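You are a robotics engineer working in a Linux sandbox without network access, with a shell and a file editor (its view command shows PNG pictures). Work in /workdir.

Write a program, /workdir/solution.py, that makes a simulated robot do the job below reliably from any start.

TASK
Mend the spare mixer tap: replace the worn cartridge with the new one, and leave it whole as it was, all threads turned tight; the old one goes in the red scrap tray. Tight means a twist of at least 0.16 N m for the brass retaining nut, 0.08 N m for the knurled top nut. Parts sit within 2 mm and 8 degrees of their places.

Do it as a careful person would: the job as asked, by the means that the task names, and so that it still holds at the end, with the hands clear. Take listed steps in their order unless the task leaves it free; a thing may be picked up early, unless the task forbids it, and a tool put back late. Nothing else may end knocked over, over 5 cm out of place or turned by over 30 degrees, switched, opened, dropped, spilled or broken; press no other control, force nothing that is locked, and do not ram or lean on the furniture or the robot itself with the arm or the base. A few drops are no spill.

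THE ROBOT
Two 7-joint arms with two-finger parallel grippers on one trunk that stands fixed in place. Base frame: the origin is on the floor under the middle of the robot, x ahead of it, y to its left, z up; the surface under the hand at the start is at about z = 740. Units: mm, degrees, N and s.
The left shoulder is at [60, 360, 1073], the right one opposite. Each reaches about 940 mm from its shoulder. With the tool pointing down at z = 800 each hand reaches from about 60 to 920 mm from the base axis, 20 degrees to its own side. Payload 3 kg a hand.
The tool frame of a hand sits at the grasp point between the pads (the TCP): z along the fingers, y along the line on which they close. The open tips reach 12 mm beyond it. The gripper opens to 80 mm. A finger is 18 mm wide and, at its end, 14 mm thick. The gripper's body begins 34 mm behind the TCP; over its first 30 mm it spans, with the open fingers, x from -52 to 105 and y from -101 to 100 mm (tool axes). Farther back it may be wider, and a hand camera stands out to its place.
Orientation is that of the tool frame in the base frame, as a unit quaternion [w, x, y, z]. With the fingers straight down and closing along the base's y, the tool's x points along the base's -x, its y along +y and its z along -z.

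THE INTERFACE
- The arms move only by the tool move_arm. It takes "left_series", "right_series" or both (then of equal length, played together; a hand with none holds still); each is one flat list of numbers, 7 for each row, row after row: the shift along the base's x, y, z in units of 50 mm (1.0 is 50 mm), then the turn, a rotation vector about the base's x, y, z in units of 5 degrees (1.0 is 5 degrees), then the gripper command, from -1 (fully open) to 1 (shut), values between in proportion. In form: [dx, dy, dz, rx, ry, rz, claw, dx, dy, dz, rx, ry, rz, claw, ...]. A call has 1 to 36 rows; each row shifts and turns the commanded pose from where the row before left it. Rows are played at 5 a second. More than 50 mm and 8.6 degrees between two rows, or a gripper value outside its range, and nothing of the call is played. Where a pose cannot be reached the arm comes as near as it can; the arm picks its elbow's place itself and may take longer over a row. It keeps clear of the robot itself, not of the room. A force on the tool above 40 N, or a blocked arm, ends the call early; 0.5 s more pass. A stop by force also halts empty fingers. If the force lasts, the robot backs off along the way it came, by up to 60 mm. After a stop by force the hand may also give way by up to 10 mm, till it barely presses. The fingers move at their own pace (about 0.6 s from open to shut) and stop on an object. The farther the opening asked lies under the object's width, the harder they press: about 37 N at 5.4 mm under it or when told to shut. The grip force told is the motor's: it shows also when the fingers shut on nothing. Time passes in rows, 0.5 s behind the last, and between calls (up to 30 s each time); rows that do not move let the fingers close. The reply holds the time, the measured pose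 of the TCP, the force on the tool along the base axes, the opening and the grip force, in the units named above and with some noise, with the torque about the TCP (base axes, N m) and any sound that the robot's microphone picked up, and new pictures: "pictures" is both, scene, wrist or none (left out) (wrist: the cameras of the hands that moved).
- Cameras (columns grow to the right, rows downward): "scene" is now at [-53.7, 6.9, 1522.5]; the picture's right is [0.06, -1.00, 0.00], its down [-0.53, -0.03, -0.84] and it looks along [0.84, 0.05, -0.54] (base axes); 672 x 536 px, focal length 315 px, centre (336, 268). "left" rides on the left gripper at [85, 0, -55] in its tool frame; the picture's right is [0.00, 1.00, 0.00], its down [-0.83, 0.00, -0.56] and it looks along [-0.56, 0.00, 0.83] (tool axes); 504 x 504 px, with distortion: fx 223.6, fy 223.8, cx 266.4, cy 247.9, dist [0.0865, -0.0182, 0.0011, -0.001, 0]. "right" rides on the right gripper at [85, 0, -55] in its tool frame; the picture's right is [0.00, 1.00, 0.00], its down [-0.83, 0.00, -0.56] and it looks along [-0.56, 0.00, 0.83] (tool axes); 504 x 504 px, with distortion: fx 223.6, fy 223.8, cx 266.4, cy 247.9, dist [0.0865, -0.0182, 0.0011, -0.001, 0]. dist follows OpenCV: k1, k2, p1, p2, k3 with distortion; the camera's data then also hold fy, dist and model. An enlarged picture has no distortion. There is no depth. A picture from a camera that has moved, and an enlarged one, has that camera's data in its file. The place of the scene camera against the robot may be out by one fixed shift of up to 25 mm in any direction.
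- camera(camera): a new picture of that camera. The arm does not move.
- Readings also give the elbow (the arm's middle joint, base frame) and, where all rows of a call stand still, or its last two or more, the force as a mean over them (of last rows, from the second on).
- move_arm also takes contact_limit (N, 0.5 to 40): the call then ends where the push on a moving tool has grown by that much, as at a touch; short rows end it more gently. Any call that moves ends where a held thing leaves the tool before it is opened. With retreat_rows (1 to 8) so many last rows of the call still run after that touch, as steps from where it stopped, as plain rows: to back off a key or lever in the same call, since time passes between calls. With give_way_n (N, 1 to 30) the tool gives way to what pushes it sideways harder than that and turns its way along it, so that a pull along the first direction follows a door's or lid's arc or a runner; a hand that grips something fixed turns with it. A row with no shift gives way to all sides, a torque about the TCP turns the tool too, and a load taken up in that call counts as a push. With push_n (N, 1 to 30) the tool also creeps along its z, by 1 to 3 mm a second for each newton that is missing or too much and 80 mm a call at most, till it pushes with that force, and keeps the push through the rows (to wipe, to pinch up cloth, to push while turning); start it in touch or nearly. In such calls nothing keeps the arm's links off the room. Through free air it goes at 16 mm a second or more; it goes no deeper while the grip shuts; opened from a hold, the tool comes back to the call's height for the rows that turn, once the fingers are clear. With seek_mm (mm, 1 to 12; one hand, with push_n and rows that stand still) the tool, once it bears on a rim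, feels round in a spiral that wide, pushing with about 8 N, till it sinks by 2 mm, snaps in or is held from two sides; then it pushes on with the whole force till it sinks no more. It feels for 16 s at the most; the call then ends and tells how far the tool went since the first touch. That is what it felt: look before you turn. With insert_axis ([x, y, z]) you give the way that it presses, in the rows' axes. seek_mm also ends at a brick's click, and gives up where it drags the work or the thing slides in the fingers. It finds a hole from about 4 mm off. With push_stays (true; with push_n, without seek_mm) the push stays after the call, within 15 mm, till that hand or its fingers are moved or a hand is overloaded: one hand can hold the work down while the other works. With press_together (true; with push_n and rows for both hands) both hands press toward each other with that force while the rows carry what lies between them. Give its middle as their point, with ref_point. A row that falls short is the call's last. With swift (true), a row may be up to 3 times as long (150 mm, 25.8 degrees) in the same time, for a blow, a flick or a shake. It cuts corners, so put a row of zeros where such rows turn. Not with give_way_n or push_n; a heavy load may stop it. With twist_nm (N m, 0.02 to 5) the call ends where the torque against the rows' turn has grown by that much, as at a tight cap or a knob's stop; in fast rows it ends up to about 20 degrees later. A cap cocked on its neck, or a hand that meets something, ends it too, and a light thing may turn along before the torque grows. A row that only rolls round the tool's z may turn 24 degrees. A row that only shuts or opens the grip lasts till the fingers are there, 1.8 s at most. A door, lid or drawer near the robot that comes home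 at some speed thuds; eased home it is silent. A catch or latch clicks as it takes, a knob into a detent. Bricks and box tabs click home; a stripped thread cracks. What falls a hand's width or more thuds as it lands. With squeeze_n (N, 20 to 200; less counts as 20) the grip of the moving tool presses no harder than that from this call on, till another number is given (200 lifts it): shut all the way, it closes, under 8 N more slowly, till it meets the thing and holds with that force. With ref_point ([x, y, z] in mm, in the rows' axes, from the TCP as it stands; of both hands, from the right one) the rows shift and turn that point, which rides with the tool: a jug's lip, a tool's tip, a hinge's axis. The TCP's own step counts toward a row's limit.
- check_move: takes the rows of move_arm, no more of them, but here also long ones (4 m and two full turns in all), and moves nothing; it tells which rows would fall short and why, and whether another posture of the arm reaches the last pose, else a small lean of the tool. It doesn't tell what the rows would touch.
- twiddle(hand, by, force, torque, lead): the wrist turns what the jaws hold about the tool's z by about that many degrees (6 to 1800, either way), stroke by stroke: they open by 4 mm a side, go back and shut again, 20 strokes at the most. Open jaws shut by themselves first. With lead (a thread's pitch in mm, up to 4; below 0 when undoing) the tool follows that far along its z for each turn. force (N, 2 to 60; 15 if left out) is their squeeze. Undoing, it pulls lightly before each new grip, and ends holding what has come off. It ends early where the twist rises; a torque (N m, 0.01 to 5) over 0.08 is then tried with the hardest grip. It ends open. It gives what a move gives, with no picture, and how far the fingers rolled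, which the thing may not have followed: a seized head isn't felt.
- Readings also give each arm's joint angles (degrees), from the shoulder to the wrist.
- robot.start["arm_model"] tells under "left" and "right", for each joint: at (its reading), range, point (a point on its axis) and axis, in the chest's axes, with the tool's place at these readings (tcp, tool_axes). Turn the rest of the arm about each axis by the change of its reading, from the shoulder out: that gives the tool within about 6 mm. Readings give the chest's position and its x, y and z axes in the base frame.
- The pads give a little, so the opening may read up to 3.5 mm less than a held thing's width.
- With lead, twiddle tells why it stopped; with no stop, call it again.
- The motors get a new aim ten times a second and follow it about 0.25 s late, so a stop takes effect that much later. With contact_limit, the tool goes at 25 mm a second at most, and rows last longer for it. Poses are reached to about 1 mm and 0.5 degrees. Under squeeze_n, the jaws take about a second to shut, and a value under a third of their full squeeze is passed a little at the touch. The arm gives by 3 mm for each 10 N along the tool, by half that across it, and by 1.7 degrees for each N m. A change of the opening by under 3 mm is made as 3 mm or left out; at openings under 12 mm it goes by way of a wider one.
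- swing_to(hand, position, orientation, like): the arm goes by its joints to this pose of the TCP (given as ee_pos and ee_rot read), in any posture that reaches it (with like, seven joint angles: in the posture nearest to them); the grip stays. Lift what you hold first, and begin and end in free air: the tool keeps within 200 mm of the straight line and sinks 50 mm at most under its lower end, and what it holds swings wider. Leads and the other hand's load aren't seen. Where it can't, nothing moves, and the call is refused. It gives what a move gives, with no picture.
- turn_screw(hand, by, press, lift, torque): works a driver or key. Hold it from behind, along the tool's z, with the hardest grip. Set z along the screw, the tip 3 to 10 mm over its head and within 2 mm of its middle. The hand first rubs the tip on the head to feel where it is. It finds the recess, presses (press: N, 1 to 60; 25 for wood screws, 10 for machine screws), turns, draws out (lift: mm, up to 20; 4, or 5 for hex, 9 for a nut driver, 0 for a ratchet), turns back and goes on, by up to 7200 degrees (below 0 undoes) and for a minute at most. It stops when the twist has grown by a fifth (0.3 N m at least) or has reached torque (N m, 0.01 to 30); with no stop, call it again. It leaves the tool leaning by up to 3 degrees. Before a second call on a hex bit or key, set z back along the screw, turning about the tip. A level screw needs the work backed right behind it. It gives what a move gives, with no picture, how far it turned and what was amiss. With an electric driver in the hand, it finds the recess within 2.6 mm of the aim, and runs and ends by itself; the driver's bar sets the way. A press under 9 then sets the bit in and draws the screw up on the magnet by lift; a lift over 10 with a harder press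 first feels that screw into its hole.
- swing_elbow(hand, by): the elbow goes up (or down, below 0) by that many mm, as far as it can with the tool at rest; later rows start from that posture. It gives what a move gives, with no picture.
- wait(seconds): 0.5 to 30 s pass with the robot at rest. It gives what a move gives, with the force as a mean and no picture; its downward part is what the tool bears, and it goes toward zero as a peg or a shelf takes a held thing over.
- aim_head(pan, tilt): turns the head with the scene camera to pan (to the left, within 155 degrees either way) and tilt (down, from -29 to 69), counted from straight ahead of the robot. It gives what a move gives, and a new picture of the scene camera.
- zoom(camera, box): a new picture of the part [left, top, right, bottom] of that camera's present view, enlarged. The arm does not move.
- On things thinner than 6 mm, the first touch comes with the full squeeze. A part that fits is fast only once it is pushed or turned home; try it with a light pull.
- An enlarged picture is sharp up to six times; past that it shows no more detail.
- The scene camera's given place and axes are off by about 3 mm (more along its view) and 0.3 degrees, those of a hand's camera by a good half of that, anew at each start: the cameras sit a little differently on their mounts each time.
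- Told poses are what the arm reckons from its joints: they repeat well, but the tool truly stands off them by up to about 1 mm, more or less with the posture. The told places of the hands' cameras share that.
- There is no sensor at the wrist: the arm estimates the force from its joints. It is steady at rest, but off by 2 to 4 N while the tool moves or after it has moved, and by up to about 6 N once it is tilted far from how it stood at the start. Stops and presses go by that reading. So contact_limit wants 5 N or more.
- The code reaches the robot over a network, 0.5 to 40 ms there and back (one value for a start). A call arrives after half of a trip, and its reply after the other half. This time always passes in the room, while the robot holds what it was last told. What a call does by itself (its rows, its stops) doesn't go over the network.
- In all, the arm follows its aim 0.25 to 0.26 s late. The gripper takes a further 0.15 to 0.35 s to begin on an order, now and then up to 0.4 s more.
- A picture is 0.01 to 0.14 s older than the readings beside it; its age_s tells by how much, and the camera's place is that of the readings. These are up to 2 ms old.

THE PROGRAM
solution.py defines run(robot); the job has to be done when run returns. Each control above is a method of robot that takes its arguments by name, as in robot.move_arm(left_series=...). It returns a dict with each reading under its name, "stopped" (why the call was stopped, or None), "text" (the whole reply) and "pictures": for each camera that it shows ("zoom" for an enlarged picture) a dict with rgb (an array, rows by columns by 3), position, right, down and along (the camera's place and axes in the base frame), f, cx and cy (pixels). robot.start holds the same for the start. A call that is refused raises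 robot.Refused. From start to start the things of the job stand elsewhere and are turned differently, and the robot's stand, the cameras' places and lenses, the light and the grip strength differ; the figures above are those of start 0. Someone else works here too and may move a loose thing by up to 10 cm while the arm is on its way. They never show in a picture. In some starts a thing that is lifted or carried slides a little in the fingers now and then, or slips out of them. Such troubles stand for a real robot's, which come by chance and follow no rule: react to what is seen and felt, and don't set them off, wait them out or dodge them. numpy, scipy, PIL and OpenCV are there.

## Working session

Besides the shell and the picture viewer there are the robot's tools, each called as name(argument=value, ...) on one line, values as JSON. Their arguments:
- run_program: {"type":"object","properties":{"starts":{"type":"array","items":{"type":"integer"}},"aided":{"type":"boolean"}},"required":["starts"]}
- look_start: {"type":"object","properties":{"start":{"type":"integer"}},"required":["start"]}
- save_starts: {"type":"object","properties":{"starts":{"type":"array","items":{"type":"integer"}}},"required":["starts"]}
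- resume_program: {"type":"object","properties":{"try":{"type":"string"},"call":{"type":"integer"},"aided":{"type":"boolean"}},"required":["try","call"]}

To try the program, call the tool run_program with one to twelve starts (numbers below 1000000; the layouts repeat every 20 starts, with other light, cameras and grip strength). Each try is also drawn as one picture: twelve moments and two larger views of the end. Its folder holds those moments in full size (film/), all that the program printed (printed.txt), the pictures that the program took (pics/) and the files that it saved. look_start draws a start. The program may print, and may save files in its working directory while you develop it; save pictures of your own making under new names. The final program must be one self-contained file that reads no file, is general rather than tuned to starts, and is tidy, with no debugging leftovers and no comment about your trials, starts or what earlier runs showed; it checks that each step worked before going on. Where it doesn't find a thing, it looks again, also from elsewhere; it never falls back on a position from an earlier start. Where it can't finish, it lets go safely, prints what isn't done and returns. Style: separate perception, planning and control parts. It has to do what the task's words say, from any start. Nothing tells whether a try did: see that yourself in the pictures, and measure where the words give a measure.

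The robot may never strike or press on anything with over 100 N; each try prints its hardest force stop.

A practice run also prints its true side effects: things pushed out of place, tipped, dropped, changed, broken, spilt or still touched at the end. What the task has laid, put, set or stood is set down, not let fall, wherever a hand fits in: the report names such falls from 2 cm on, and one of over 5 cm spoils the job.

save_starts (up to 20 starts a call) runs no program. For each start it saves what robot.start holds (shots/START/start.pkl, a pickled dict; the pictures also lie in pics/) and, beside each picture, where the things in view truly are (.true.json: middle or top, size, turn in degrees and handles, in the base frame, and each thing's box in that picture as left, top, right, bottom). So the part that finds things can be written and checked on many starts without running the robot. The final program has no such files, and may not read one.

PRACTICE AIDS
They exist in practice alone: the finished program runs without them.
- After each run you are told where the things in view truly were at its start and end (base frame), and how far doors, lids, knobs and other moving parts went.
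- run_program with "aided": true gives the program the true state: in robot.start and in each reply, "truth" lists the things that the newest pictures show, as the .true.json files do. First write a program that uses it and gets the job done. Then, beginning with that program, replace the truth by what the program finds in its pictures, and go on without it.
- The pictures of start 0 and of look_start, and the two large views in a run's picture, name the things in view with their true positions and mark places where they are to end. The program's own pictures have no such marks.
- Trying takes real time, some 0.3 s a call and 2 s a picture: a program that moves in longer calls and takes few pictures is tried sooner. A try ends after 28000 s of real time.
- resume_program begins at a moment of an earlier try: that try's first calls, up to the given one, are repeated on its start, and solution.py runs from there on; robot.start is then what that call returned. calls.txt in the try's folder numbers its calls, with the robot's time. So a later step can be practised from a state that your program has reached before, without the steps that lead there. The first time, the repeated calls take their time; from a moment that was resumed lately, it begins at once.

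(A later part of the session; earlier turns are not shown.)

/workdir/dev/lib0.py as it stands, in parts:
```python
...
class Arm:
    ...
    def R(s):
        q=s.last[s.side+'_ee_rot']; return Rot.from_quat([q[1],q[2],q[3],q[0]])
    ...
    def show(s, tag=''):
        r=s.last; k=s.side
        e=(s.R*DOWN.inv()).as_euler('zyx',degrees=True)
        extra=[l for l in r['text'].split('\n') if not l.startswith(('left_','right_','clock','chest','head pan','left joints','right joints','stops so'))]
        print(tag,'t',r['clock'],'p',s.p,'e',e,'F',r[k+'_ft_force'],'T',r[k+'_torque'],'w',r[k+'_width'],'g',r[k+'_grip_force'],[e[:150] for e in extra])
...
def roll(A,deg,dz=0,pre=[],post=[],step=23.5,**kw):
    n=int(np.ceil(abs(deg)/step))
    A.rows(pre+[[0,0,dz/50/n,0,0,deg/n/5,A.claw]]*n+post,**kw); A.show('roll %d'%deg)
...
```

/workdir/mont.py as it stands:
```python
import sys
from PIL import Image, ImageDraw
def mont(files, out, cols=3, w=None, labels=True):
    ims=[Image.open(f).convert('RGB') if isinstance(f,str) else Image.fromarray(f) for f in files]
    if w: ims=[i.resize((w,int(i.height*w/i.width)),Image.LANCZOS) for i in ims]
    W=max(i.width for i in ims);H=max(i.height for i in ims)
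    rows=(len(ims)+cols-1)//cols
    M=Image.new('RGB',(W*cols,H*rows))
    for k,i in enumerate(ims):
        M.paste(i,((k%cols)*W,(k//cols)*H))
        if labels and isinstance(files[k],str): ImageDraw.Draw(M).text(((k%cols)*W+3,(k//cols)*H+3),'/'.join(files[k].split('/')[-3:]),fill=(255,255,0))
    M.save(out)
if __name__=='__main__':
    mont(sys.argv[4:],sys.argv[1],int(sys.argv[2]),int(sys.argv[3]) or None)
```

View /workdir/tmp/m.png

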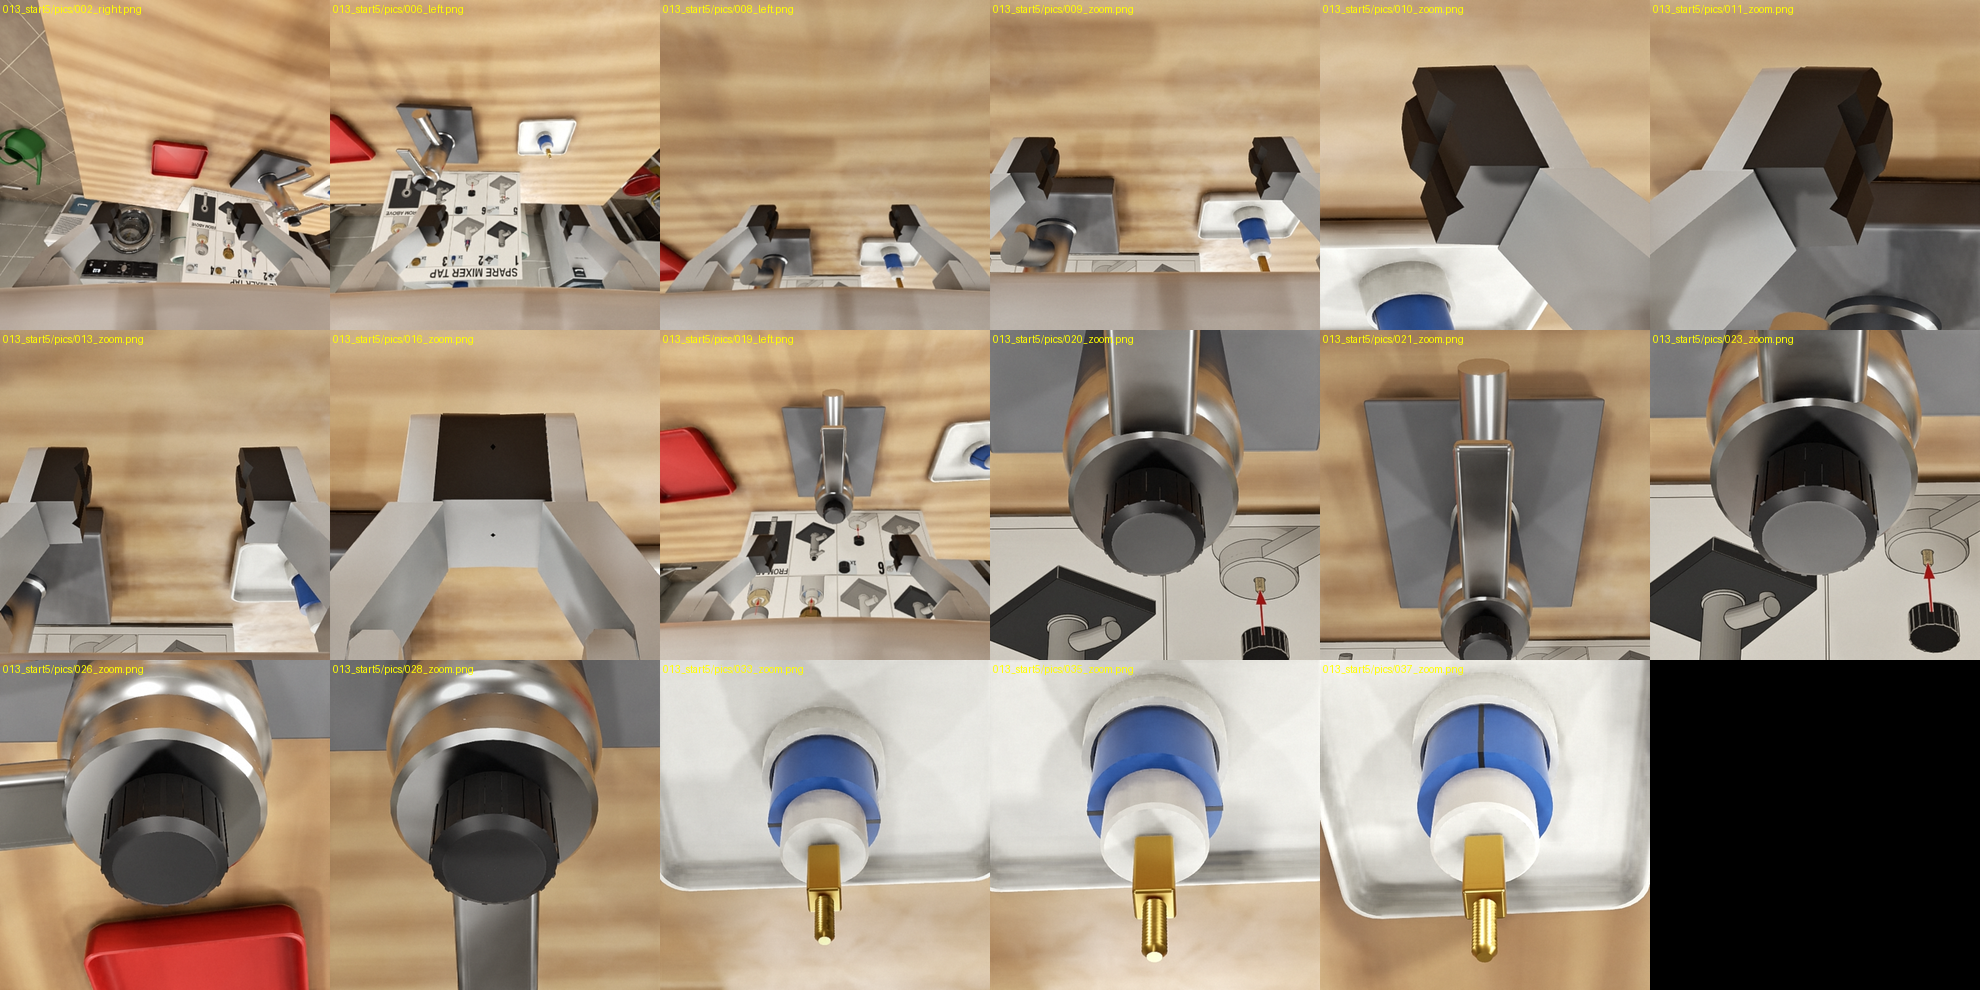

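```bash
cd /workdir; mkdir -p src; cat > src/10_head.py <<'EOF'
"""Replace the cartridge of the spare mixer tap.

Perception fits three-dimensional edge models of the parts to the hand cameras' pictures.
Planning picks arms, grips, resting places and paths. Control moves the arms and feels for
contact. The job at the end of the file strings these together and checks every step.
Lengths are in mm, angles in degrees, forces in N and torques in N m.
"""
import itertools
from dataclasses import dataclass

import cv2
import numpy as np
from scipy.spatial.transform import Rotation

X, Y, Z = np.eye(3)


# ======================================================================== geometry

def turn(axis, degrees):
    return Rotation.from_rotvec(np.asarray(axis, float) * degrees, degrees=True).as_matrix()


def rotvec(matrix):
    return Rotation.from_matrix(matrix).as_rotvec(degrees=True)


def norm(vector):
    return float(np.linalg.norm(vector))


def unit(vectors):
    vectors = np.asarray(vectors, float)
    return vectors / np.maximum(np.linalg.norm(vectors, axis=-1, keepdims=True), 1e-9)


def wrap(angle, period=360.0):
    return (angle + period / 2) % period - period / 2


def angle_between(a, b):
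    return float(np.degrees(np.arccos(np.clip(unit(a) @ unit(b), -1, 1))))


class Pose:
    """A place p and an orientation R. Poses compose with @ and map points when called."""

    def __init__(self, p=(0, 0, 0), R=np.eye(3)):
        self.p, self.R = np.array(p, float), np.array(R, float)

    def __call__(self, points):
        return np.asarray(points, float) @ self.R.T + self.p

    def __matmul__(self, other):
        return Pose(self(other.p), self.R @ other.R)

    def inverse(self):
        return Pose(-self.p @ self.R, self.R.T)

    def shifted(self, by):
        return Pose(self.p + by, self.R)

    def at_height(self, z):
        return Pose([self.p[0], self.p[1], z], self.R)

    @property
    def yaw(self):
        return float(np.degrees(np.arctan2(-self.R[0, 1], self.R[1, 1])))

    @property
    def tilt(self):
        return angle_between(self.R[:, 2], Z)


def upright(p, yaw=0.0):
    return Pose(p, turn(Z, yaw))


def fingers_down(p, yaw=0.0, pitch=0.0):
    """A tool pose; a positive pitch swings the fingers away from the camera's side."""
    return Pose(p, turn(Z, yaw) @ turn(Y, 180 - pitch))
EOF
cat > src/20_shape.py <<'EOF'


# ======================================================================== perception: shapes

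class Shape:
    """The edges of a thing in its own frame, and the solids that can hide them."""

    def __init__(self, spacing=1.5):
        self.spacing = spacing
        self.points, self.tangents = np.zeros((0, 3)), np.zeros((0, 3))
        self.walls, self.solids = [], []

    def _add(self, points, tangents):
        self.points = np.vstack([self.points, points])
        self.tangents = np.vstack([self.tangents, tangents])
        return self

    def _segment(self, a, b):
        a, b = np.array(a, float), np.array(b, float)
        count = max(1, round(norm(b - a) / self.spacing))
        return a + (b - a) * (np.arange(count)[:, None] + 0.5) / count, np.tile(unit(b - a), (count, 1))

    def line(self, *corners):
        for a, b in zip(corners, corners[1:]):
            self._add(*self._segment(a, b))
        return self

    def loop(self, *corners):
        return self.line(*corners, corners[0])

    def rings(self, *radii_and_heights):
        for radius, z in radii_and_heights:
            a = np.linspace(0, 2 * np.pi, max(16, round(2 * np.pi * radius / self.spacing)), endpoint=False)
            self._add(np.c_[radius * np.cos(a), radius * np.sin(a), 0 * a + z], np.c_[-np.sin(a), np.cos(a), 0 * a])
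        return self

    def lathe(self, profile, bore=0.0, outline=True):
        """A solid of revolution, from (radius, height) pairs in rising order."""
        radii, heights = np.array(profile, float).T

        def depth(p):
            r, z = np.hypot(p[..., 0], p[..., 1]), p[..., 2]
            return np.minimum.reduce([np.interp(z, heights, radii) - r, z - heights[0], heights[-1] - z,
                                      r - bore if bore else r + 99])
        self.solids.append(depth)
        if outline:
            self.walls += [(Pose(), a, b) for a, b in zip(profile, profile[1:]) if b[1] - a[1] > 0.3]
        return self

    def prism(self, corners, low, high, bore=0.0, edges=True):
        """A convex upright prism; the corners run anticlockwise."""
        corners = np.array(corners, float)
        sides = unit(np.roll(corners, -1, 0) - corners)
        inward = np.c_[-sides[:, 1], sides[:, 0]]

        def depth(p):
            r = np.hypot(p[..., 0], p[..., 1])
            return np.minimum.reduce([(p[..., :2] @ inward.T - (corners * inward).sum(1)).min(-1),
                                      p[..., 2] - low, high - p[..., 2], r - bore if bore else r + 99])
        self.solids.append(depth)
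        if edges:
            for z in (low, high):
                self.loop(*[(x, y, z) for x, y in corners])
            for x, y in corners:
                self.line((x, y, low), (x, y, high))
        return self

    def box(self, xs, ys, zs, edges=True):
        return self.prism([(xs[0], ys[0]), (xs[1], ys[0]), (xs[1], ys[1]), (xs[0], ys[1])], *zs, edges=edges)

    def join(self, other, pose=Pose(), edges=True):
        back = pose.inverse()
        self.solids += [lambda p, solid=solid: solid(back(p)) for solid in other.solids]
        if edges:
            self._add(pose(other.points), other.tangents @ pose.R.T)
            self.walls += [(pose @ frame, a, b) for frame, a, b in other.walls]
        return self

    def hides(self, points, eye, reach=170.0):
        """Which of the points have one of the solids between them and the eye."""
        steps = np.r_[0.5, 1.0, 1.7, np.arange(2.5, 30, 1.5), np.arange(30, reach, 3.0)]
        steps = np.minimum(steps, np.linalg.norm(eye - points, axis=1)[:, None])
        rays = points[:, None] + unit(eye - points)[:, None] * steps[..., None]
        hidden = np.zeros(len(points), bool)
        for solid in self.solids:
            hidden |= (solid(rays) > 0.12).any(1)
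        return hidden

    def seen_from(self, eye):
        """Points and tangents of the visible edges, with the outlines of round walls."""
        points, tangents = [self.points], [self.tangents]
        for frame, (r0, z0), (r1, z1) in self.walls:
            e = frame.inverse()(eye)
            cosine = (r0 + (r1 - r0) / (z1 - z0) * (e[2] - z0)) / max(norm(e[:2]), 1e-6)
            for sign in (1, -1) if abs(cosine) < 1 else ():
                a = np.arctan2(e[1], e[0]) + sign * np.arccos(cosine)
                ends = frame([(r * np.cos(a), r * np.sin(a), z) for r, z in ((r0, z0), (r1, z1))])
                p, t = self._segment(*ends)
                points.append(p)
                tangents.append(t)
        points, tangents = np.vstack(points), np.vstack(tangents)
        shown = ~self.hides(points, eye)
        return points[shown], tangents[shown]
EOF
cat > src/40_view.py <<'EOF'


# ======================================================================== perception: pictures

def sample(image, uv):
    """Bilinear values of an image at an array of (column, row) places; zero outside it."""
    flat = uv.reshape(-1, 2).astype(np.float32)
    count = len(flat)
    grid = np.vstack([flat, np.zeros((-count % 1024, 2), np.float32)]).reshape(-1, 1024, 2)
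    values = cv2.remap(image, grid, None, cv2.INTER_LINEAR)
    return values.reshape(-1, *image.shape[2:])[:count].reshape(uv.shape[:-1] + image.shape[2:])


class View:
    """An undistorted picture with its camera's pose and what of the robot stands before it."""

    def __init__(self, picture, correction=(0, 0, 0), blocker=None):
        self.f, self.centre = picture["f"], np.array([picture["cx"], picture["cy"]]) - 0.5
        self.camera = Pose(np.add(picture["position"], correction),
                           np.array([picture["right"], picture["down"], picture["along"]], float).T)
        self.rgb = np.asarray(picture["rgb"], np.uint8)
        if picture.get("dist") is not None:
            (cx, cy), fy = self.centre, picture.get("fy", self.f)
            self.rgb = cv2.undistort(self.rgb, np.array([[self.f, 0, cx], [0, fy, cy], [0, 0, 1]]),
                                     np.array(picture["dist"], float), None,
                                     np.array([[self.f, 0, cx], [0, self.f, cy], [0, 0, 1]]))
        self.blocker = blocker or Shape()
        self._tensor, self._fields = None, {}

    def project(self, points):
        local = (points - self.camera.p) @ self.camera.R
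        return self.f * local[..., :2] / np.maximum(local[..., 2:], 1e-3) + self.centre

    def on_level(self, uv, z):
        """Where the sight line through a pixel meets the level z."""
        ray = self.camera.R @ np.r_[(np.asarray(uv) - self.centre) / self.f, 1]
        return self.camera.p + ray * (z - self.camera.p[2]) / ray[2]

    def shows(self, points):
        uv = self.project(points)
        return ((uv > 3) & (uv < np.array(self.rgb.shape[1::-1]) - 4)).all(-1)

    def pixels_per_mm(self, point):
        return self.f / max((point - self.camera.p) @ self.camera.R[:, 2], 20.0)

    def normals(self, points, tangents):
        along = unit(self.project(points + 0.2 * tangents) - self.project(points))
        return np.c_[-along[:, 1], along[:, 0]]

    @property
    def tensor(self):
        """Colour contrast per pixel: its strength, and the cosine and sine of twice its direction."""
        if self._tensor is None:
            image = cv2.GaussianBlur(np.log(self.rgb.astype(np.float32) + 40), (0, 0), 1.1)
            gx, gy = (cv2.Scharr(image, cv2.CV_32F, *order) / 32 for order in ((1, 0), (0, 1)))
            cos, sin = (gx * gx - gy * gy).mean(2), (2 * gx * gy).mean(2)
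            power = np.hypot(cos, sin) + 1e-12
            self._tensor = np.dstack([np.sqrt(power), cos / power, sin / power]).astype(np.float32)
            self._tensor[..., 0] /= max(0.012, 5 * float(np.percentile(self._tensor[..., 0], 40)))
        return self._tensor

    def field(self, blur):
        """Thinned edges, smeared over `blur` pixels, as vectors of twice their direction."""
        if blur not in self._fields:
            strength = np.ascontiguousarray(self.tensor[..., 0])
            angle = np.arctan2(self.tensor[..., 2], self.tensor[..., 1]) / 2
            step = np.dstack([np.cos(angle), np.sin(angle)])
            uv = np.dstack(np.meshgrid(np.arange(strength.shape[1]), np.arange(strength.shape[0])))
            ridge = (strength >= sample(strength, uv + step)) & (strength > sample(strength, uv - step))
            edges = self.tensor[..., 1:] * (ridge * edge_weight(strength))[..., None]
            smear = cv2.GaussianBlur(edges, (0, 0), blur) * blur * 2.5
            self._fields[blur] = (smear / np.maximum(1, np.linalg.norm(smear, axis=2))[..., None]).astype(np.float32)
        return self._fields[blur]

    def outline(self, shape, pose):
        """The edges of a shape at this pose that the picture should show."""
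        points, tangents = shape.seen_from(pose.inverse()(self.camera.p))
        shown = self.shows(pose(points)) & ~self.blocker.hides(pose(points), self.camera.p, 420)
        return points[shown], tangents[shown]

    def nearest_edges(self, uv, normals, window):
        """Distance along each normal to the nearest like-directed edge, and how clear that is."""
        offsets = np.arange(-window - 1, window + 1.01, 1.0)
        found = sample(self.tensor, uv[:, None] + normals[:, None] * offsets[:, None])
        before, here, after = found[:, :-2, 0], found[:, 1:-1, 0], found[:, 2:, 0]
        aligned = (found[:, 1:-1, 1:] * doubled(normals)[:, None]).sum(-1) > 0.75
        weight = ((here >= before) & (here > after) & aligned) * edge_weight(here)
        place = offsets[1:-1] + np.clip(0.5 * (after - before) / np.maximum(2 * here - before - after, 1e-6), -1, 1)
        best = (weight * np.exp(-(place / window) ** 2)).argmax(1)
        rows = np.arange(len(uv))
        return place[rows, best], weight[rows, best]


def edge_weight(strength):
    return np.clip((strength - 0.35) / 0.65, 0, 1)


def doubled(normals):
    return np.c_[normals[:, 0] ** 2 - normals[:, 1] ** 2, 2 * normals[:, 0] * normals[:, 1]]
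EOF
cat > dev/data.py <<'EOF'
import re,glob,json,os,numpy as np
from PIL import Image
from scipy.spatial.transform import Rotation as Rot
def load_old(run):
    """pictures of the exploration runs with the left hand's pose"""
    zs=sorted(glob.glob(f'/workdir/runs/{run}/pics/*_zoom.png')); out={}; k=0; st=None
    for l in open(f'/workdir/runs/{run}/printed.txt'):
        m=re.search(r' p \[(.*?)\] e \[(.*?)\] .* w ([-\d.]+) g',l)
        if m: st=(np.array(m[1].split(),float),(Rot.from_euler('zyx',np.array(m[2].split(),float),degrees=True)*Rot.from_quat([0,1,0,0])).as_matrix(),float(m[3]))
        if l.startswith('zoom'):
            f=zs[k]; k+=1
            d=pic(f); d['hand']=st; out[int(os.path.basename(f)[:3])]=d
    return out
def pic(f):
    d=json.load(open(f[:-4]+'.json')); d['rgb']=np.array(Image.open(f).convert('RGB')); d['file']=f; return d
EOF
cat > dev/core.py <<'EOF'
import glob,sys
sys.path.insert(0,'/workdir'); sys.path.insert(0,'/workdir/dev')
for f in sorted(glob.glob('/workdir/src/*.py')): exec(compile(open(f).read(),f,'exec'))
from data import *
from mont import mont
np.set_printoptions(precision=2, suppress=True, linewidth=160)
def draw(view,items,scale=1,text=''):
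    im=cv2.resize(view.rgb,None,fx=scale,fy=scale,interpolation=cv2.INTER_CUBIC).copy()
    for shape,pose in items:
        p,t=view.outline(shape,pose)
        if not len(p): continue
        P=pose(p); uv=view.project(P); d,w=view.nearest_edges(uv,view.normals(P,t@pose.R.T),2)
        for (u,v),ww in zip((uv+.5)*scale-.5,w):
            cv2.circle(im,(int(round(u)),int(round(v))),1,(0,255,0) if ww>.3 else (255,0,0),-1)
    cv2.putText(im,text,(4,16),0,.5,(0,255,255),1)
    return im
EOF
cat > dev/a1.py <<'EOF'
from core import *
for s in (0,1,5,8):
    D=load_old(f'013_start{s}')
    c=[Pose(d['hand'][0],d['hand'][1]).inverse()@View(d).camera for d in D.values()]
    print(list(D), np.mean([x.p for x in c],0), np.std([x.p for x in c],0)); print(np.mean([x.R for x in c],0).round(4).tolist())
ims=[]
for s in (0,1,5,8):
    D=list(load_old(f'013_start{s}').values()); ims.append(D[3]['rgb']); print({k:D[3][k] for k in ('f','cx','cy')})
mont(ims,'/workdir/tmp/m.png',2,800)
EOF
cd dev; python3 a1.py
```

```text
[9, 10, 11, 13, 15, 20, 21, 23, 25, 27, 32, 34, 37] [ 85.27   0.33 -54.45] [0.08 0.12 0.14]
[[-0.0004, -0.8271, -0.5621], [1.0, -0.0009, 0.0006], [-0.001, -0.5621, 0.8271]]
[9, 10, 11, 13, 15, 20, 21, 23, 25, 27, 32, 34, 37] [ 85.39  -0.02 -54.45] [0.15 0.12 0.18]
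[[0.0014, -0.8273, -0.5618], [1.0, 0.0014, 0.0005], [0.0004, -0.5618, 0.8273]]
[9, 10, 11, 13, 16, 20, 21, 23, 26, 28, 33, 35, 37] [ 85.23   0.05 -54.43] [0.13 0.3  0.25]
[[-0.0011, -0.8269, -0.5624], [1.0, -0.0005, -0.0012], [0.0007, -0.5624, 0.8269]]
[9, 10, 11, 13, 15, 20, 21, 23, 25, 27, 32, 34, 37] [ 85.33   0.09 -54.43] [0.09 0.12 0.08]
[[-0.0013, -0.827, -0.5623], [1.0, -0.0009, -0.0011], [0.0004, -0.5623, 0.8269]]
{'f': 595.5, 'cx': 252.6, 'cy': 11.4}
{'f': 595.5, 'cx': 252.6, 'cy': 11.4}
{'f': 595.5, 'cx': 252.6, 'cy': 11.4}
{'f': 595.5, 'cx': 252.6, 'cy': 11.4}
```

View /workdir/tmp/m.png

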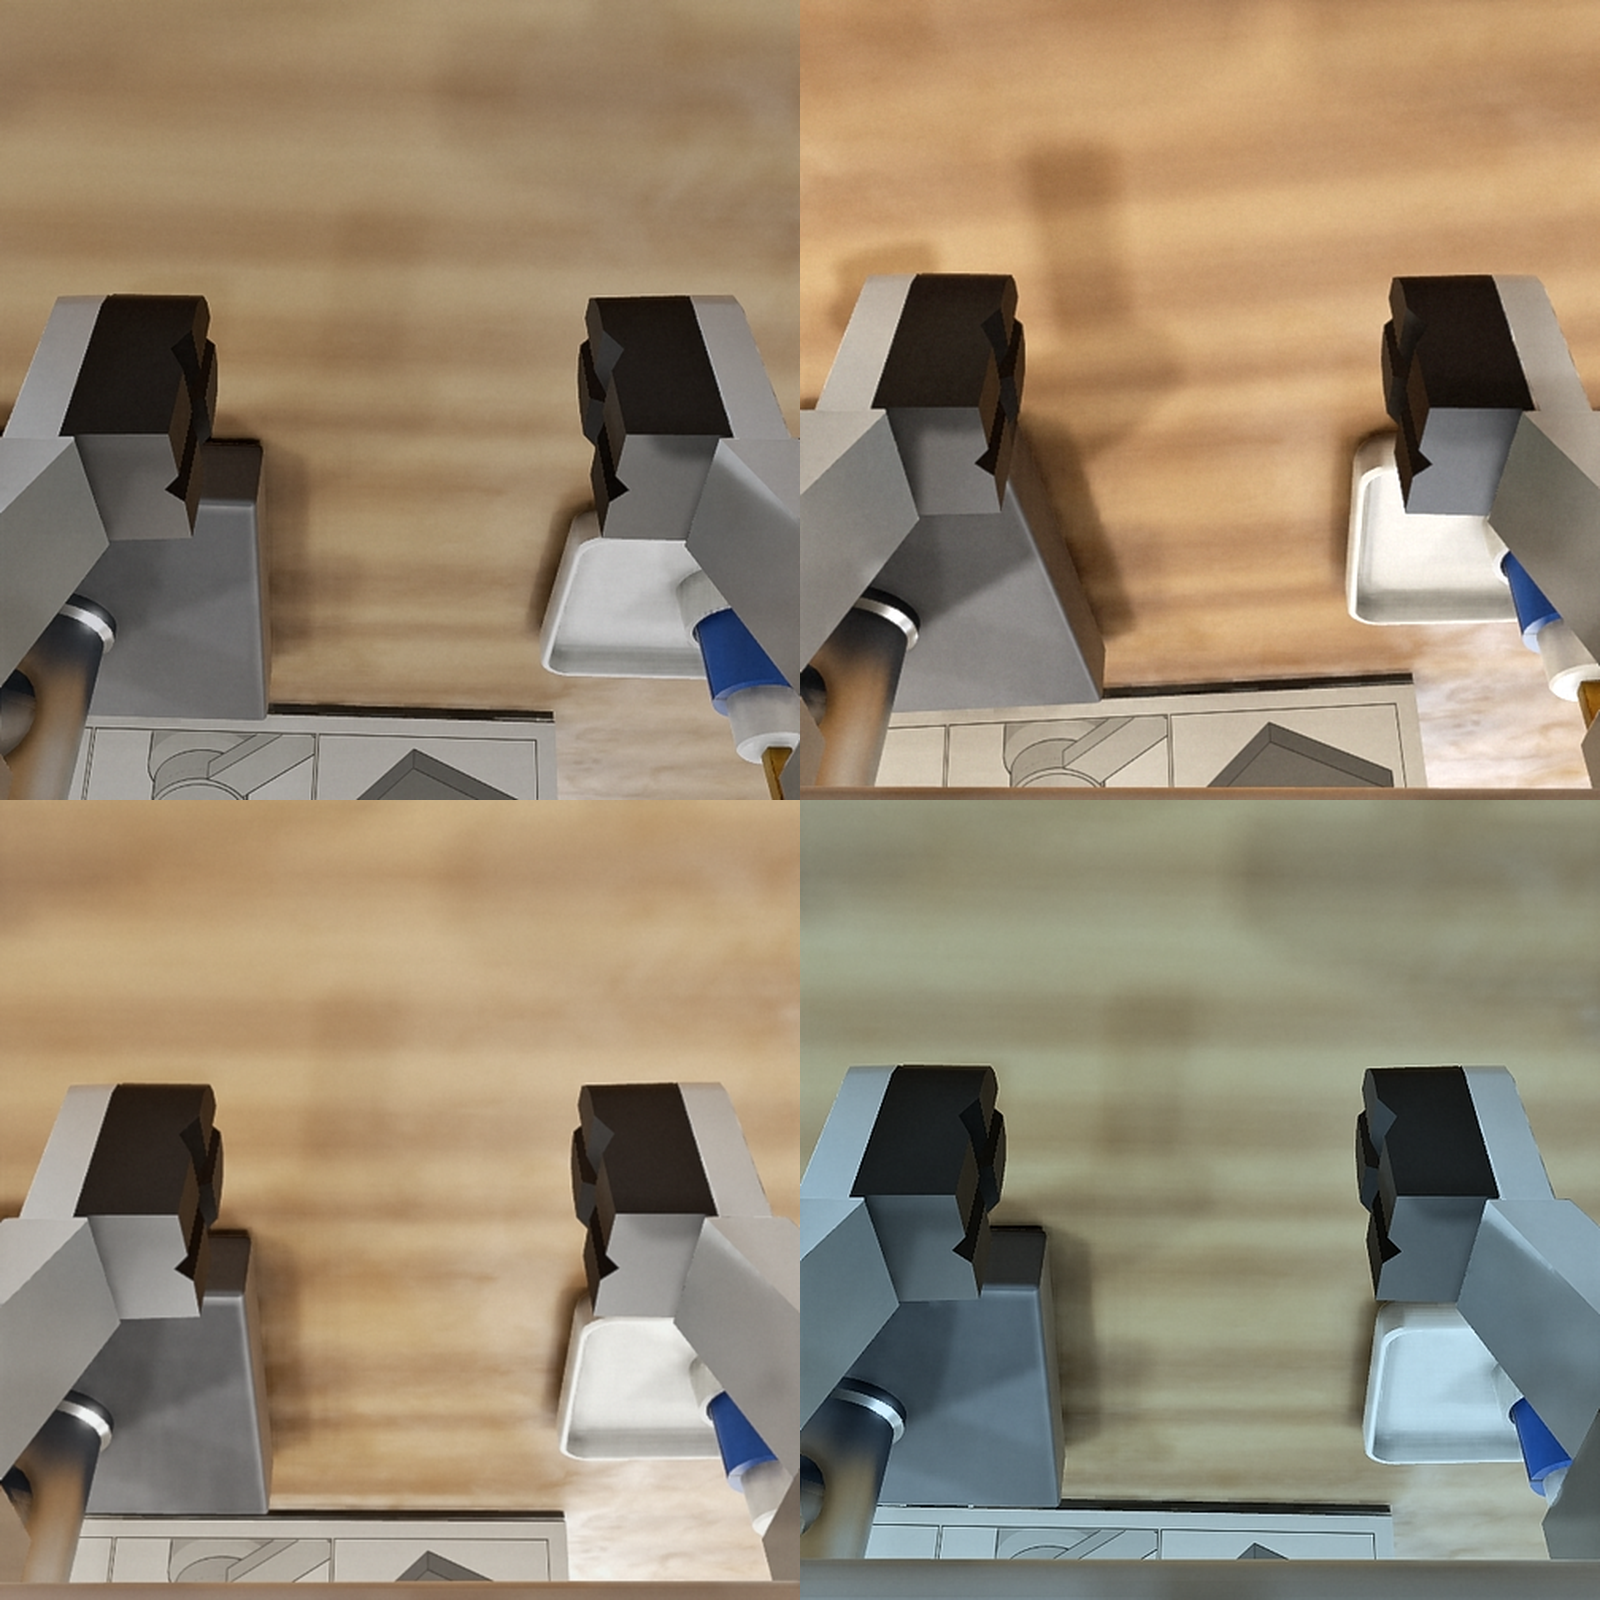

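```bash
cd /workdir && ls && ls src dev runs && cat src/10_head.py src/20_shape.py src/40_view.py && cat dev/core.py dev/data.py && nproc && free -g
```

```text
dev
last.sh
mont.py
pics
runs
shots
solution.py
src
start0
tmp
dev:
a1.py
core.py
data.py
lib0.py
t1.py

runs:
002_start0
003_start0
004_start0
005_start0
006_start0
007_start0
008_start0
009_start0
010_start0
011_start0
012_start0
013_start0
013_start1
013_start4
013_start5
013_start8
013_start9

src:
10_head.py
20_shape.py
40_view.py
"""Replace the cartridge of the spare mixer tap.

Perception fits three-dimensional edge models of the parts to the hand cameras' pictures.
Planning picks arms, grips, resting places and paths. Control moves the arms and feels for
contact. The job at the end of the file strings these together and checks every step.
Lengths are in mm, angles in degrees, forces in N and torques in N m.
"""
import itertools
from dataclasses import dataclass

import cv2
import numpy as np
from scipy.spatial.transform import Rotation

X, Y, Z = np.eye(3)


# ======================================================================== geometry

def turn(axis, degrees):
    return Rotation.from_rotvec(np.asarray(axis, float) * degrees, degrees=True).as_matrix()


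def rotvec(matrix):
    return Rotation.from_matrix(matrix).as_rotvec(degrees=True)


def norm(vector):
    return float(np.linalg.norm(vector))


def unit(vectors):
    vectors = np.asarray(vectors, float)
    return vectors / np.maximum(np.linalg.norm(vectors, axis=-1, keepdims=True), 1e-9)


def wrap(angle, period=360.0):
    return (angle + period / 2) % period - period / 2


def angle_between(a, b):
    return float(np.degrees(np.arccos(np.clip(unit(a) @ unit(b), -1, 1))))


class Pose:
    """A place p and an orientation R. Poses compose with @ and map points when called."""

    def __init__(self, p=(0, 0, 0), R=np.eye(3)):
        self.p, self.R = np.array(p, float), np.array(R, float)

    def __call__(self, points):
        return np.asarray(points, float) @ self.R.T + self.p

    def __matmul__(self, other):
        return Pose(self(other.p), self.R @ other.R)

    def inverse(self):
        return Pose(-self.p @ self.R, self.R.T)

    def shifted(self, by):
        return Pose(self.p + by, self.R)

    def at_height(self, z):
        return Pose([self.p[0], self.p[1], z], self.R)

    @property
    def yaw(self):
        return float(np.degrees(np.arctan2(-self.R[0, 1], self.R[1, 1])))

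    @property
    def tilt(self):
        return angle_between(self.R[:, 2], Z)


def upright(p, yaw=0.0):
    return Pose(p, turn(Z, yaw))


def fingers_down(p, yaw=0.0, pitch=0.0):
    """A tool pose; a positive pitch swings the fingers away from the camera's side."""
    return Pose(p, turn(Z, yaw) @ turn(Y, 180 - pitch))


# ======================================================================== perception: shapes

class Shape:
    """The edges of a thing in its own frame, and the solids that can hide them."""

    def __init__(self, spacing=1.5):
        self.spacing = spacing
        self.points, self.tangents = np.zeros((0, 3)), np.zeros((0, 3))
        self.walls, self.solids = [], []

    def _add(self, points, tangents):
        self.points = np.vstack([self.points, points])
        self.tangents = np.vstack([self.tangents, tangents])
        return self

    def _segment(self, a, b):
        a, b = np.array(a, float), np.array(b, float)
        count = max(1, round(norm(b - a) / self.spacing))
        return a + (b - a) * (np.arange(count)[:, None] + 0.5) / count, np.tile(unit(b - a), (count, 1))

    def line(self, *corners):
        for a, b in zip(corners, corners[1:]):
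            self._add(*self._segment(a, b))
        return self

    def loop(self, *corners):
        return self.line(*corners, corners[0])

    def rings(self, *radii_and_heights):
        for radius, z in radii_and_heights:
            a = np.linspace(0, 2 * np.pi, max(16, round(2 * np.pi * radius / self.spacing)), endpoint=False)
            self._add(np.c_[radius * np.cos(a), radius * np.sin(a), 0 * a + z], np.c_[-np.sin(a), np.cos(a), 0 * a])
        return self

    def lathe(self, profile, bore=0.0, outline=True):
        """A solid of revolution, from (radius, height) pairs in rising order."""
        radii, heights = np.array(profile, float).T

        def depth(p):
            r, z = np.hypot(p[..., 0], p[..., 1]), p[..., 2]
            return np.minimum.reduce([np.interp(z, heights, radii) - r, z - heights[0], heights[-1] - z,
                                      r - bore if bore else r + 99])
        self.solids.append(depth)
        if outline:
            self.walls += [(Pose(), a, b) for a, b in zip(profile, profile[1:]) if b[1] - a[1] > 0.3]
        return self

    def prism(self, corners, low, high, bore=0.0, edges=True):
        """A convex upright prism; the corners run anticlockwise."""
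        corners = np.array(corners, float)
        sides = unit(np.roll(corners, -1, 0) - corners)
        inward = np.c_[-sides[:, 1], sides[:, 0]]

        def depth(p):
            r = np.hypot(p[..., 0], p[..., 1])
            return np.minimum.reduce([(p[..., :2] @ inward.T - (corners * inward).sum(1)).min(-1),
                                      p[..., 2] - low, high - p[..., 2], r - bore if bore else r + 99])
        self.solids.append(depth)
        if edges:
            for z in (low, high):
                self.loop(*[(x, y, z) for x, y in corners])
            for x, y in corners:
                self.line((x, y, low), (x, y, high))
        return self

    def box(self, xs, ys, zs, edges=True):
        return self.prism([(xs[0], ys[0]), (xs[1], ys[0]), (xs[1], ys[1]), (xs[0], ys[1])], *zs, edges=edges)

    def join(self, other, pose=Pose(), edges=True):
        back = pose.inverse()
        self.solids += [lambda p, solid=solid: solid(back(p)) for solid in other.solids]
        if edges:
            self._add(pose(other.points), other.tangents @ pose.R.T)
            self.walls += [(pose @ frame, a, b) for frame, a, b in other.walls]
        return self

    def hides(self, points, eye, reach=170.0):
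        """Which of the points have one of the solids between them and the eye."""
        steps = np.r_[0.5, 1.0, 1.7, np.arange(2.5, 30, 1.5), np.arange(30, reach, 3.0)]
        steps = np.minimum(steps, np.linalg.norm(eye - points, axis=1)[:, None])
        rays = points[:, None] + unit(eye - points)[:, None] * steps[..., None]
        hidden = np.zeros(len(points), bool)
        for solid in self.solids:
            hidden |= (solid(rays) > 0.12).any(1)
        return hidden

    def seen_from(self, eye):
        """Points and tangents of the visible edges, with the outlines of round walls."""
        points, tangents = [self.points], [self.tangents]
        for frame, (r0, z0), (r1, z1) in self.walls:
            e = frame.inverse()(eye)
            cosine = (r0 + (r1 - r0) / (z1 - z0) * (e[2] - z0)) / max(norm(e[:2]), 1e-6)
            for sign in (1, -1) if abs(cosine) < 1 else ():
                a = np.arctan2(e[1], e[0]) + sign * np.arccos(cosine)
                ends = frame([(r * np.cos(a), r * np.sin(a), z) for r, z in ((r0, z0), (r1, z1))])
                p, t = self._segment(*ends)
                points.append(p)
                tangents.append(t)
        points, tangents = np.vstack(points), np.vstack(tangents)
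        shown = ~self.hides(points, eye)
        return points[shown], tangents[shown]


# ======================================================================== perception: pictures

def sample(image, uv):
    """Bilinear values of an image at an array of (column, row) places; zero outside it."""
    flat = uv.reshape(-1, 2).astype(np.float32)
    count = len(flat)
    grid = np.vstack([flat, np.zeros((-count % 1024, 2), np.float32)]).reshape(-1, 1024, 2)
    values = cv2.remap(image, grid, None, cv2.INTER_LINEAR)
    return values.reshape(-1, *image.shape[2:])[:count].reshape(uv.shape[:-1] + image.shape[2:])


class View:
    """An undistorted picture with its camera's pose and what of the robot stands before it."""

    def __init__(self, picture, correction=(0, 0, 0), blocker=None):
        self.f, self.centre = picture["f"], np.array([picture["cx"], picture["cy"]]) - 0.5
        self.camera = Pose(np.add(picture["position"], correction),
                           np.array([picture["right"], picture["down"], picture["along"]], float).T)
        self.rgb = np.asarray(picture["rgb"], np.uint8)
        if picture.get("dist") is not None:
            (cx, cy), fy = self.centre, picture.get("fy", self.f)
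            self.rgb = cv2.undistort(self.rgb, np.array([[self.f, 0, cx], [0, fy, cy], [0, 0, 1]]),
                                     np.array(picture["dist"], float), None,
                                     np.array([[self.f, 0, cx], [0, self.f, cy], [0, 0, 1]]))
        self.blocker = blocker or Shape()
        self._tensor, self._fields = None, {}

    def project(self, points):
        local = (points - self.camera.p) @ self.camera.R
        return self.f * local[..., :2] / np.maximum(local[..., 2:], 1e-3) + self.centre

    def on_level(self, uv, z):
        """Where the sight line through a pixel meets the level z."""
        ray = self.camera.R @ np.r_[(np.asarray(uv) - self.centre) / self.f, 1]
        return self.camera.p + ray * (z - self.camera.p[2]) / ray[2]

    def shows(self, points):
        uv = self.project(points)
        return ((uv > 3) & (uv < np.array(self.rgb.shape[1::-1]) - 4)).all(-1)

    def pixels_per_mm(self, point):
        return self.f / max((point - self.camera.p) @ self.camera.R[:, 2], 20.0)

    def normals(self, points, tangents):
        along = unit(self.project(points + 0.2 * tangents) - self.project(points))
        return np.c_[-along[:, 1], along[:, 0]]

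    @property
    def tensor(self):
        """Colour contrast per pixel: its strength, and the cosine and sine of twice its direction."""
        if self._tensor is None:
            image = cv2.GaussianBlur(np.log(self.rgb.astype(np.float32) + 40), (0, 0), 1.1)
            gx, gy = (cv2.Scharr(image, cv2.CV_32F, *order) / 32 for order in ((1, 0), (0, 1)))
            cos, sin = (gx * gx - gy * gy).mean(2), (2 * gx * gy).mean(2)
            power = np.hypot(cos, sin) + 1e-12
            self._tensor = np.dstack([np.sqrt(power), cos / power, sin / power]).astype(np.float32)
            self._tensor[..., 0] /= max(0.012, 5 * float(np.percentile(self._tensor[..., 0], 40)))
        return self._tensor

    def field(self, blur):
        """Thinned edges, smeared over `blur` pixels, as vectors of twice their direction."""
        if blur not in self._fields:
            strength = np.ascontiguousarray(self.tensor[..., 0])
            angle = np.arctan2(self.tensor[..., 2], self.tensor[..., 1]) / 2
            step = np.dstack([np.cos(angle), np.sin(angle)])
            uv = np.dstack(np.meshgrid(np.arange(strength.shape[1]), np.arange(strength.shape[0])))
            ridge = (strength >= sample(strength, uv + step)) & (strength > sample(strength, uv - step))
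            edges = self.tensor[..., 1:] * (ridge * edge_weight(strength))[..., None]
            smear = cv2.GaussianBlur(edges, (0, 0), blur) * blur * 2.5
            self._fields[blur] = (smear / np.maximum(1, np.linalg.norm(smear, axis=2))[..., None]).astype(np.float32)
        return self._fields[blur]

    def outline(self, shape, pose):
        """The edges of a shape at this pose that the picture should show."""
        points, tangents = shape.seen_from(pose.inverse()(self.camera.p))
        shown = self.shows(pose(points)) & ~self.blocker.hides(pose(points), self.camera.p, 420)
        return points[shown], tangents[shown]

    def nearest_edges(self, uv, normals, window):
        """Distance along each normal to the nearest like-directed edge, and how clear that is."""
        offsets = np.arange(-window - 1, window + 1.01, 1.0)
        found = sample(self.tensor, uv[:, None] + normals[:, None] * offsets[:, None])
        before, here, after = found[:, :-2, 0], found[:, 1:-1, 0], found[:, 2:, 0]
        aligned = (found[:, 1:-1, 1:] * doubled(normals)[:, None]).sum(-1) > 0.75
        weight = ((here >= before) & (here > after) & aligned) * edge_weight(here)
        place = offsets[1:-1] + np.clip(0.5 * (after - before) / np.maximum(2 * here - before - after, 1e-6), -1, 1)
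        best = (weight * np.exp(-(place / window) ** 2)).argmax(1)
        rows = np.arange(len(uv))
        return place[rows, best], weight[rows, best]


def edge_weight(strength):
    return np.clip((strength - 0.35) / 0.65, 0, 1)


def doubled(normals):
    return np.c_[normals[:, 0] ** 2 - normals[:, 1] ** 2, 2 * normals[:, 0] * normals[:, 1]]
import glob,sys
sys.path.insert(0,'/workdir'); sys.path.insert(0,'/workdir/dev')
for f in sorted(glob.glob('/workdir/src/*.py')): exec(compile(open(f).read(),f,'exec'))
from data import *
from mont import mont
np.set_printoptions(precision=2, suppress=True, linewidth=160)
def draw(view,items,scale=1,text=''):
    im=cv2.resize(view.rgb,None,fx=scale,fy=scale,interpolation=cv2.INTER_CUBIC).copy()
    for shape,pose in items:
        p,t=view.outline(shape,pose)
        if not len(p): continue
        P=pose(p); uv=view.project(P); d,w=view.nearest_edges(uv,view.normals(P,t@pose.R.T),2)
        for (u,v),ww in zip((uv+.5)*scale-.5,w):
            cv2.circle(im,(int(round(u)),int(round(v))),1,(0,255,0) if ww>.3 else (255,0,0),-1)
    cv2.putText(im,text,(4,16),0,.5,(0,255,255),1)
    return im
import re,glob,json,os,numpy as np
from PIL import Image
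from scipy.spatial.transform import Rotation as Rot
def load_old(run):
    """pictures of the exploration runs with the left hand's pose"""
    zs=sorted(glob.glob(f'/workdir/runs/{run}/pics/*_zoom.png')); out={}; k=0; st=None
    for l in open(f'/workdir/runs/{run}/printed.txt'):
        m=re.search(r' p \[(.*?)\] e \[(.*?)\] .* w ([-\d.]+) g',l)
        if m: st=(np.array(m[1].split(),float),(Rot.from_euler('zyx',np.array(m[2].split(),float),degrees=True)*Rot.from_quat([0,1,0,0])).as_matrix(),float(m[3]))
        if l.startswith('zoom'):
            f=zs[k]; k+=1
            d=pic(f); d['hand']=st; out[int(os.path.basename(f)[:3])]=d
    return out
def pic(f):
    d=json.load(open(f[:-4]+'.json')); d['rgb']=np.array(Image.open(f).convert('RGB')); d['file']=f; return d
2
               total        used        free      shared  buff/cache   available
Mem:               3           0           3           0           0           3
Swap:              0           0           0
```

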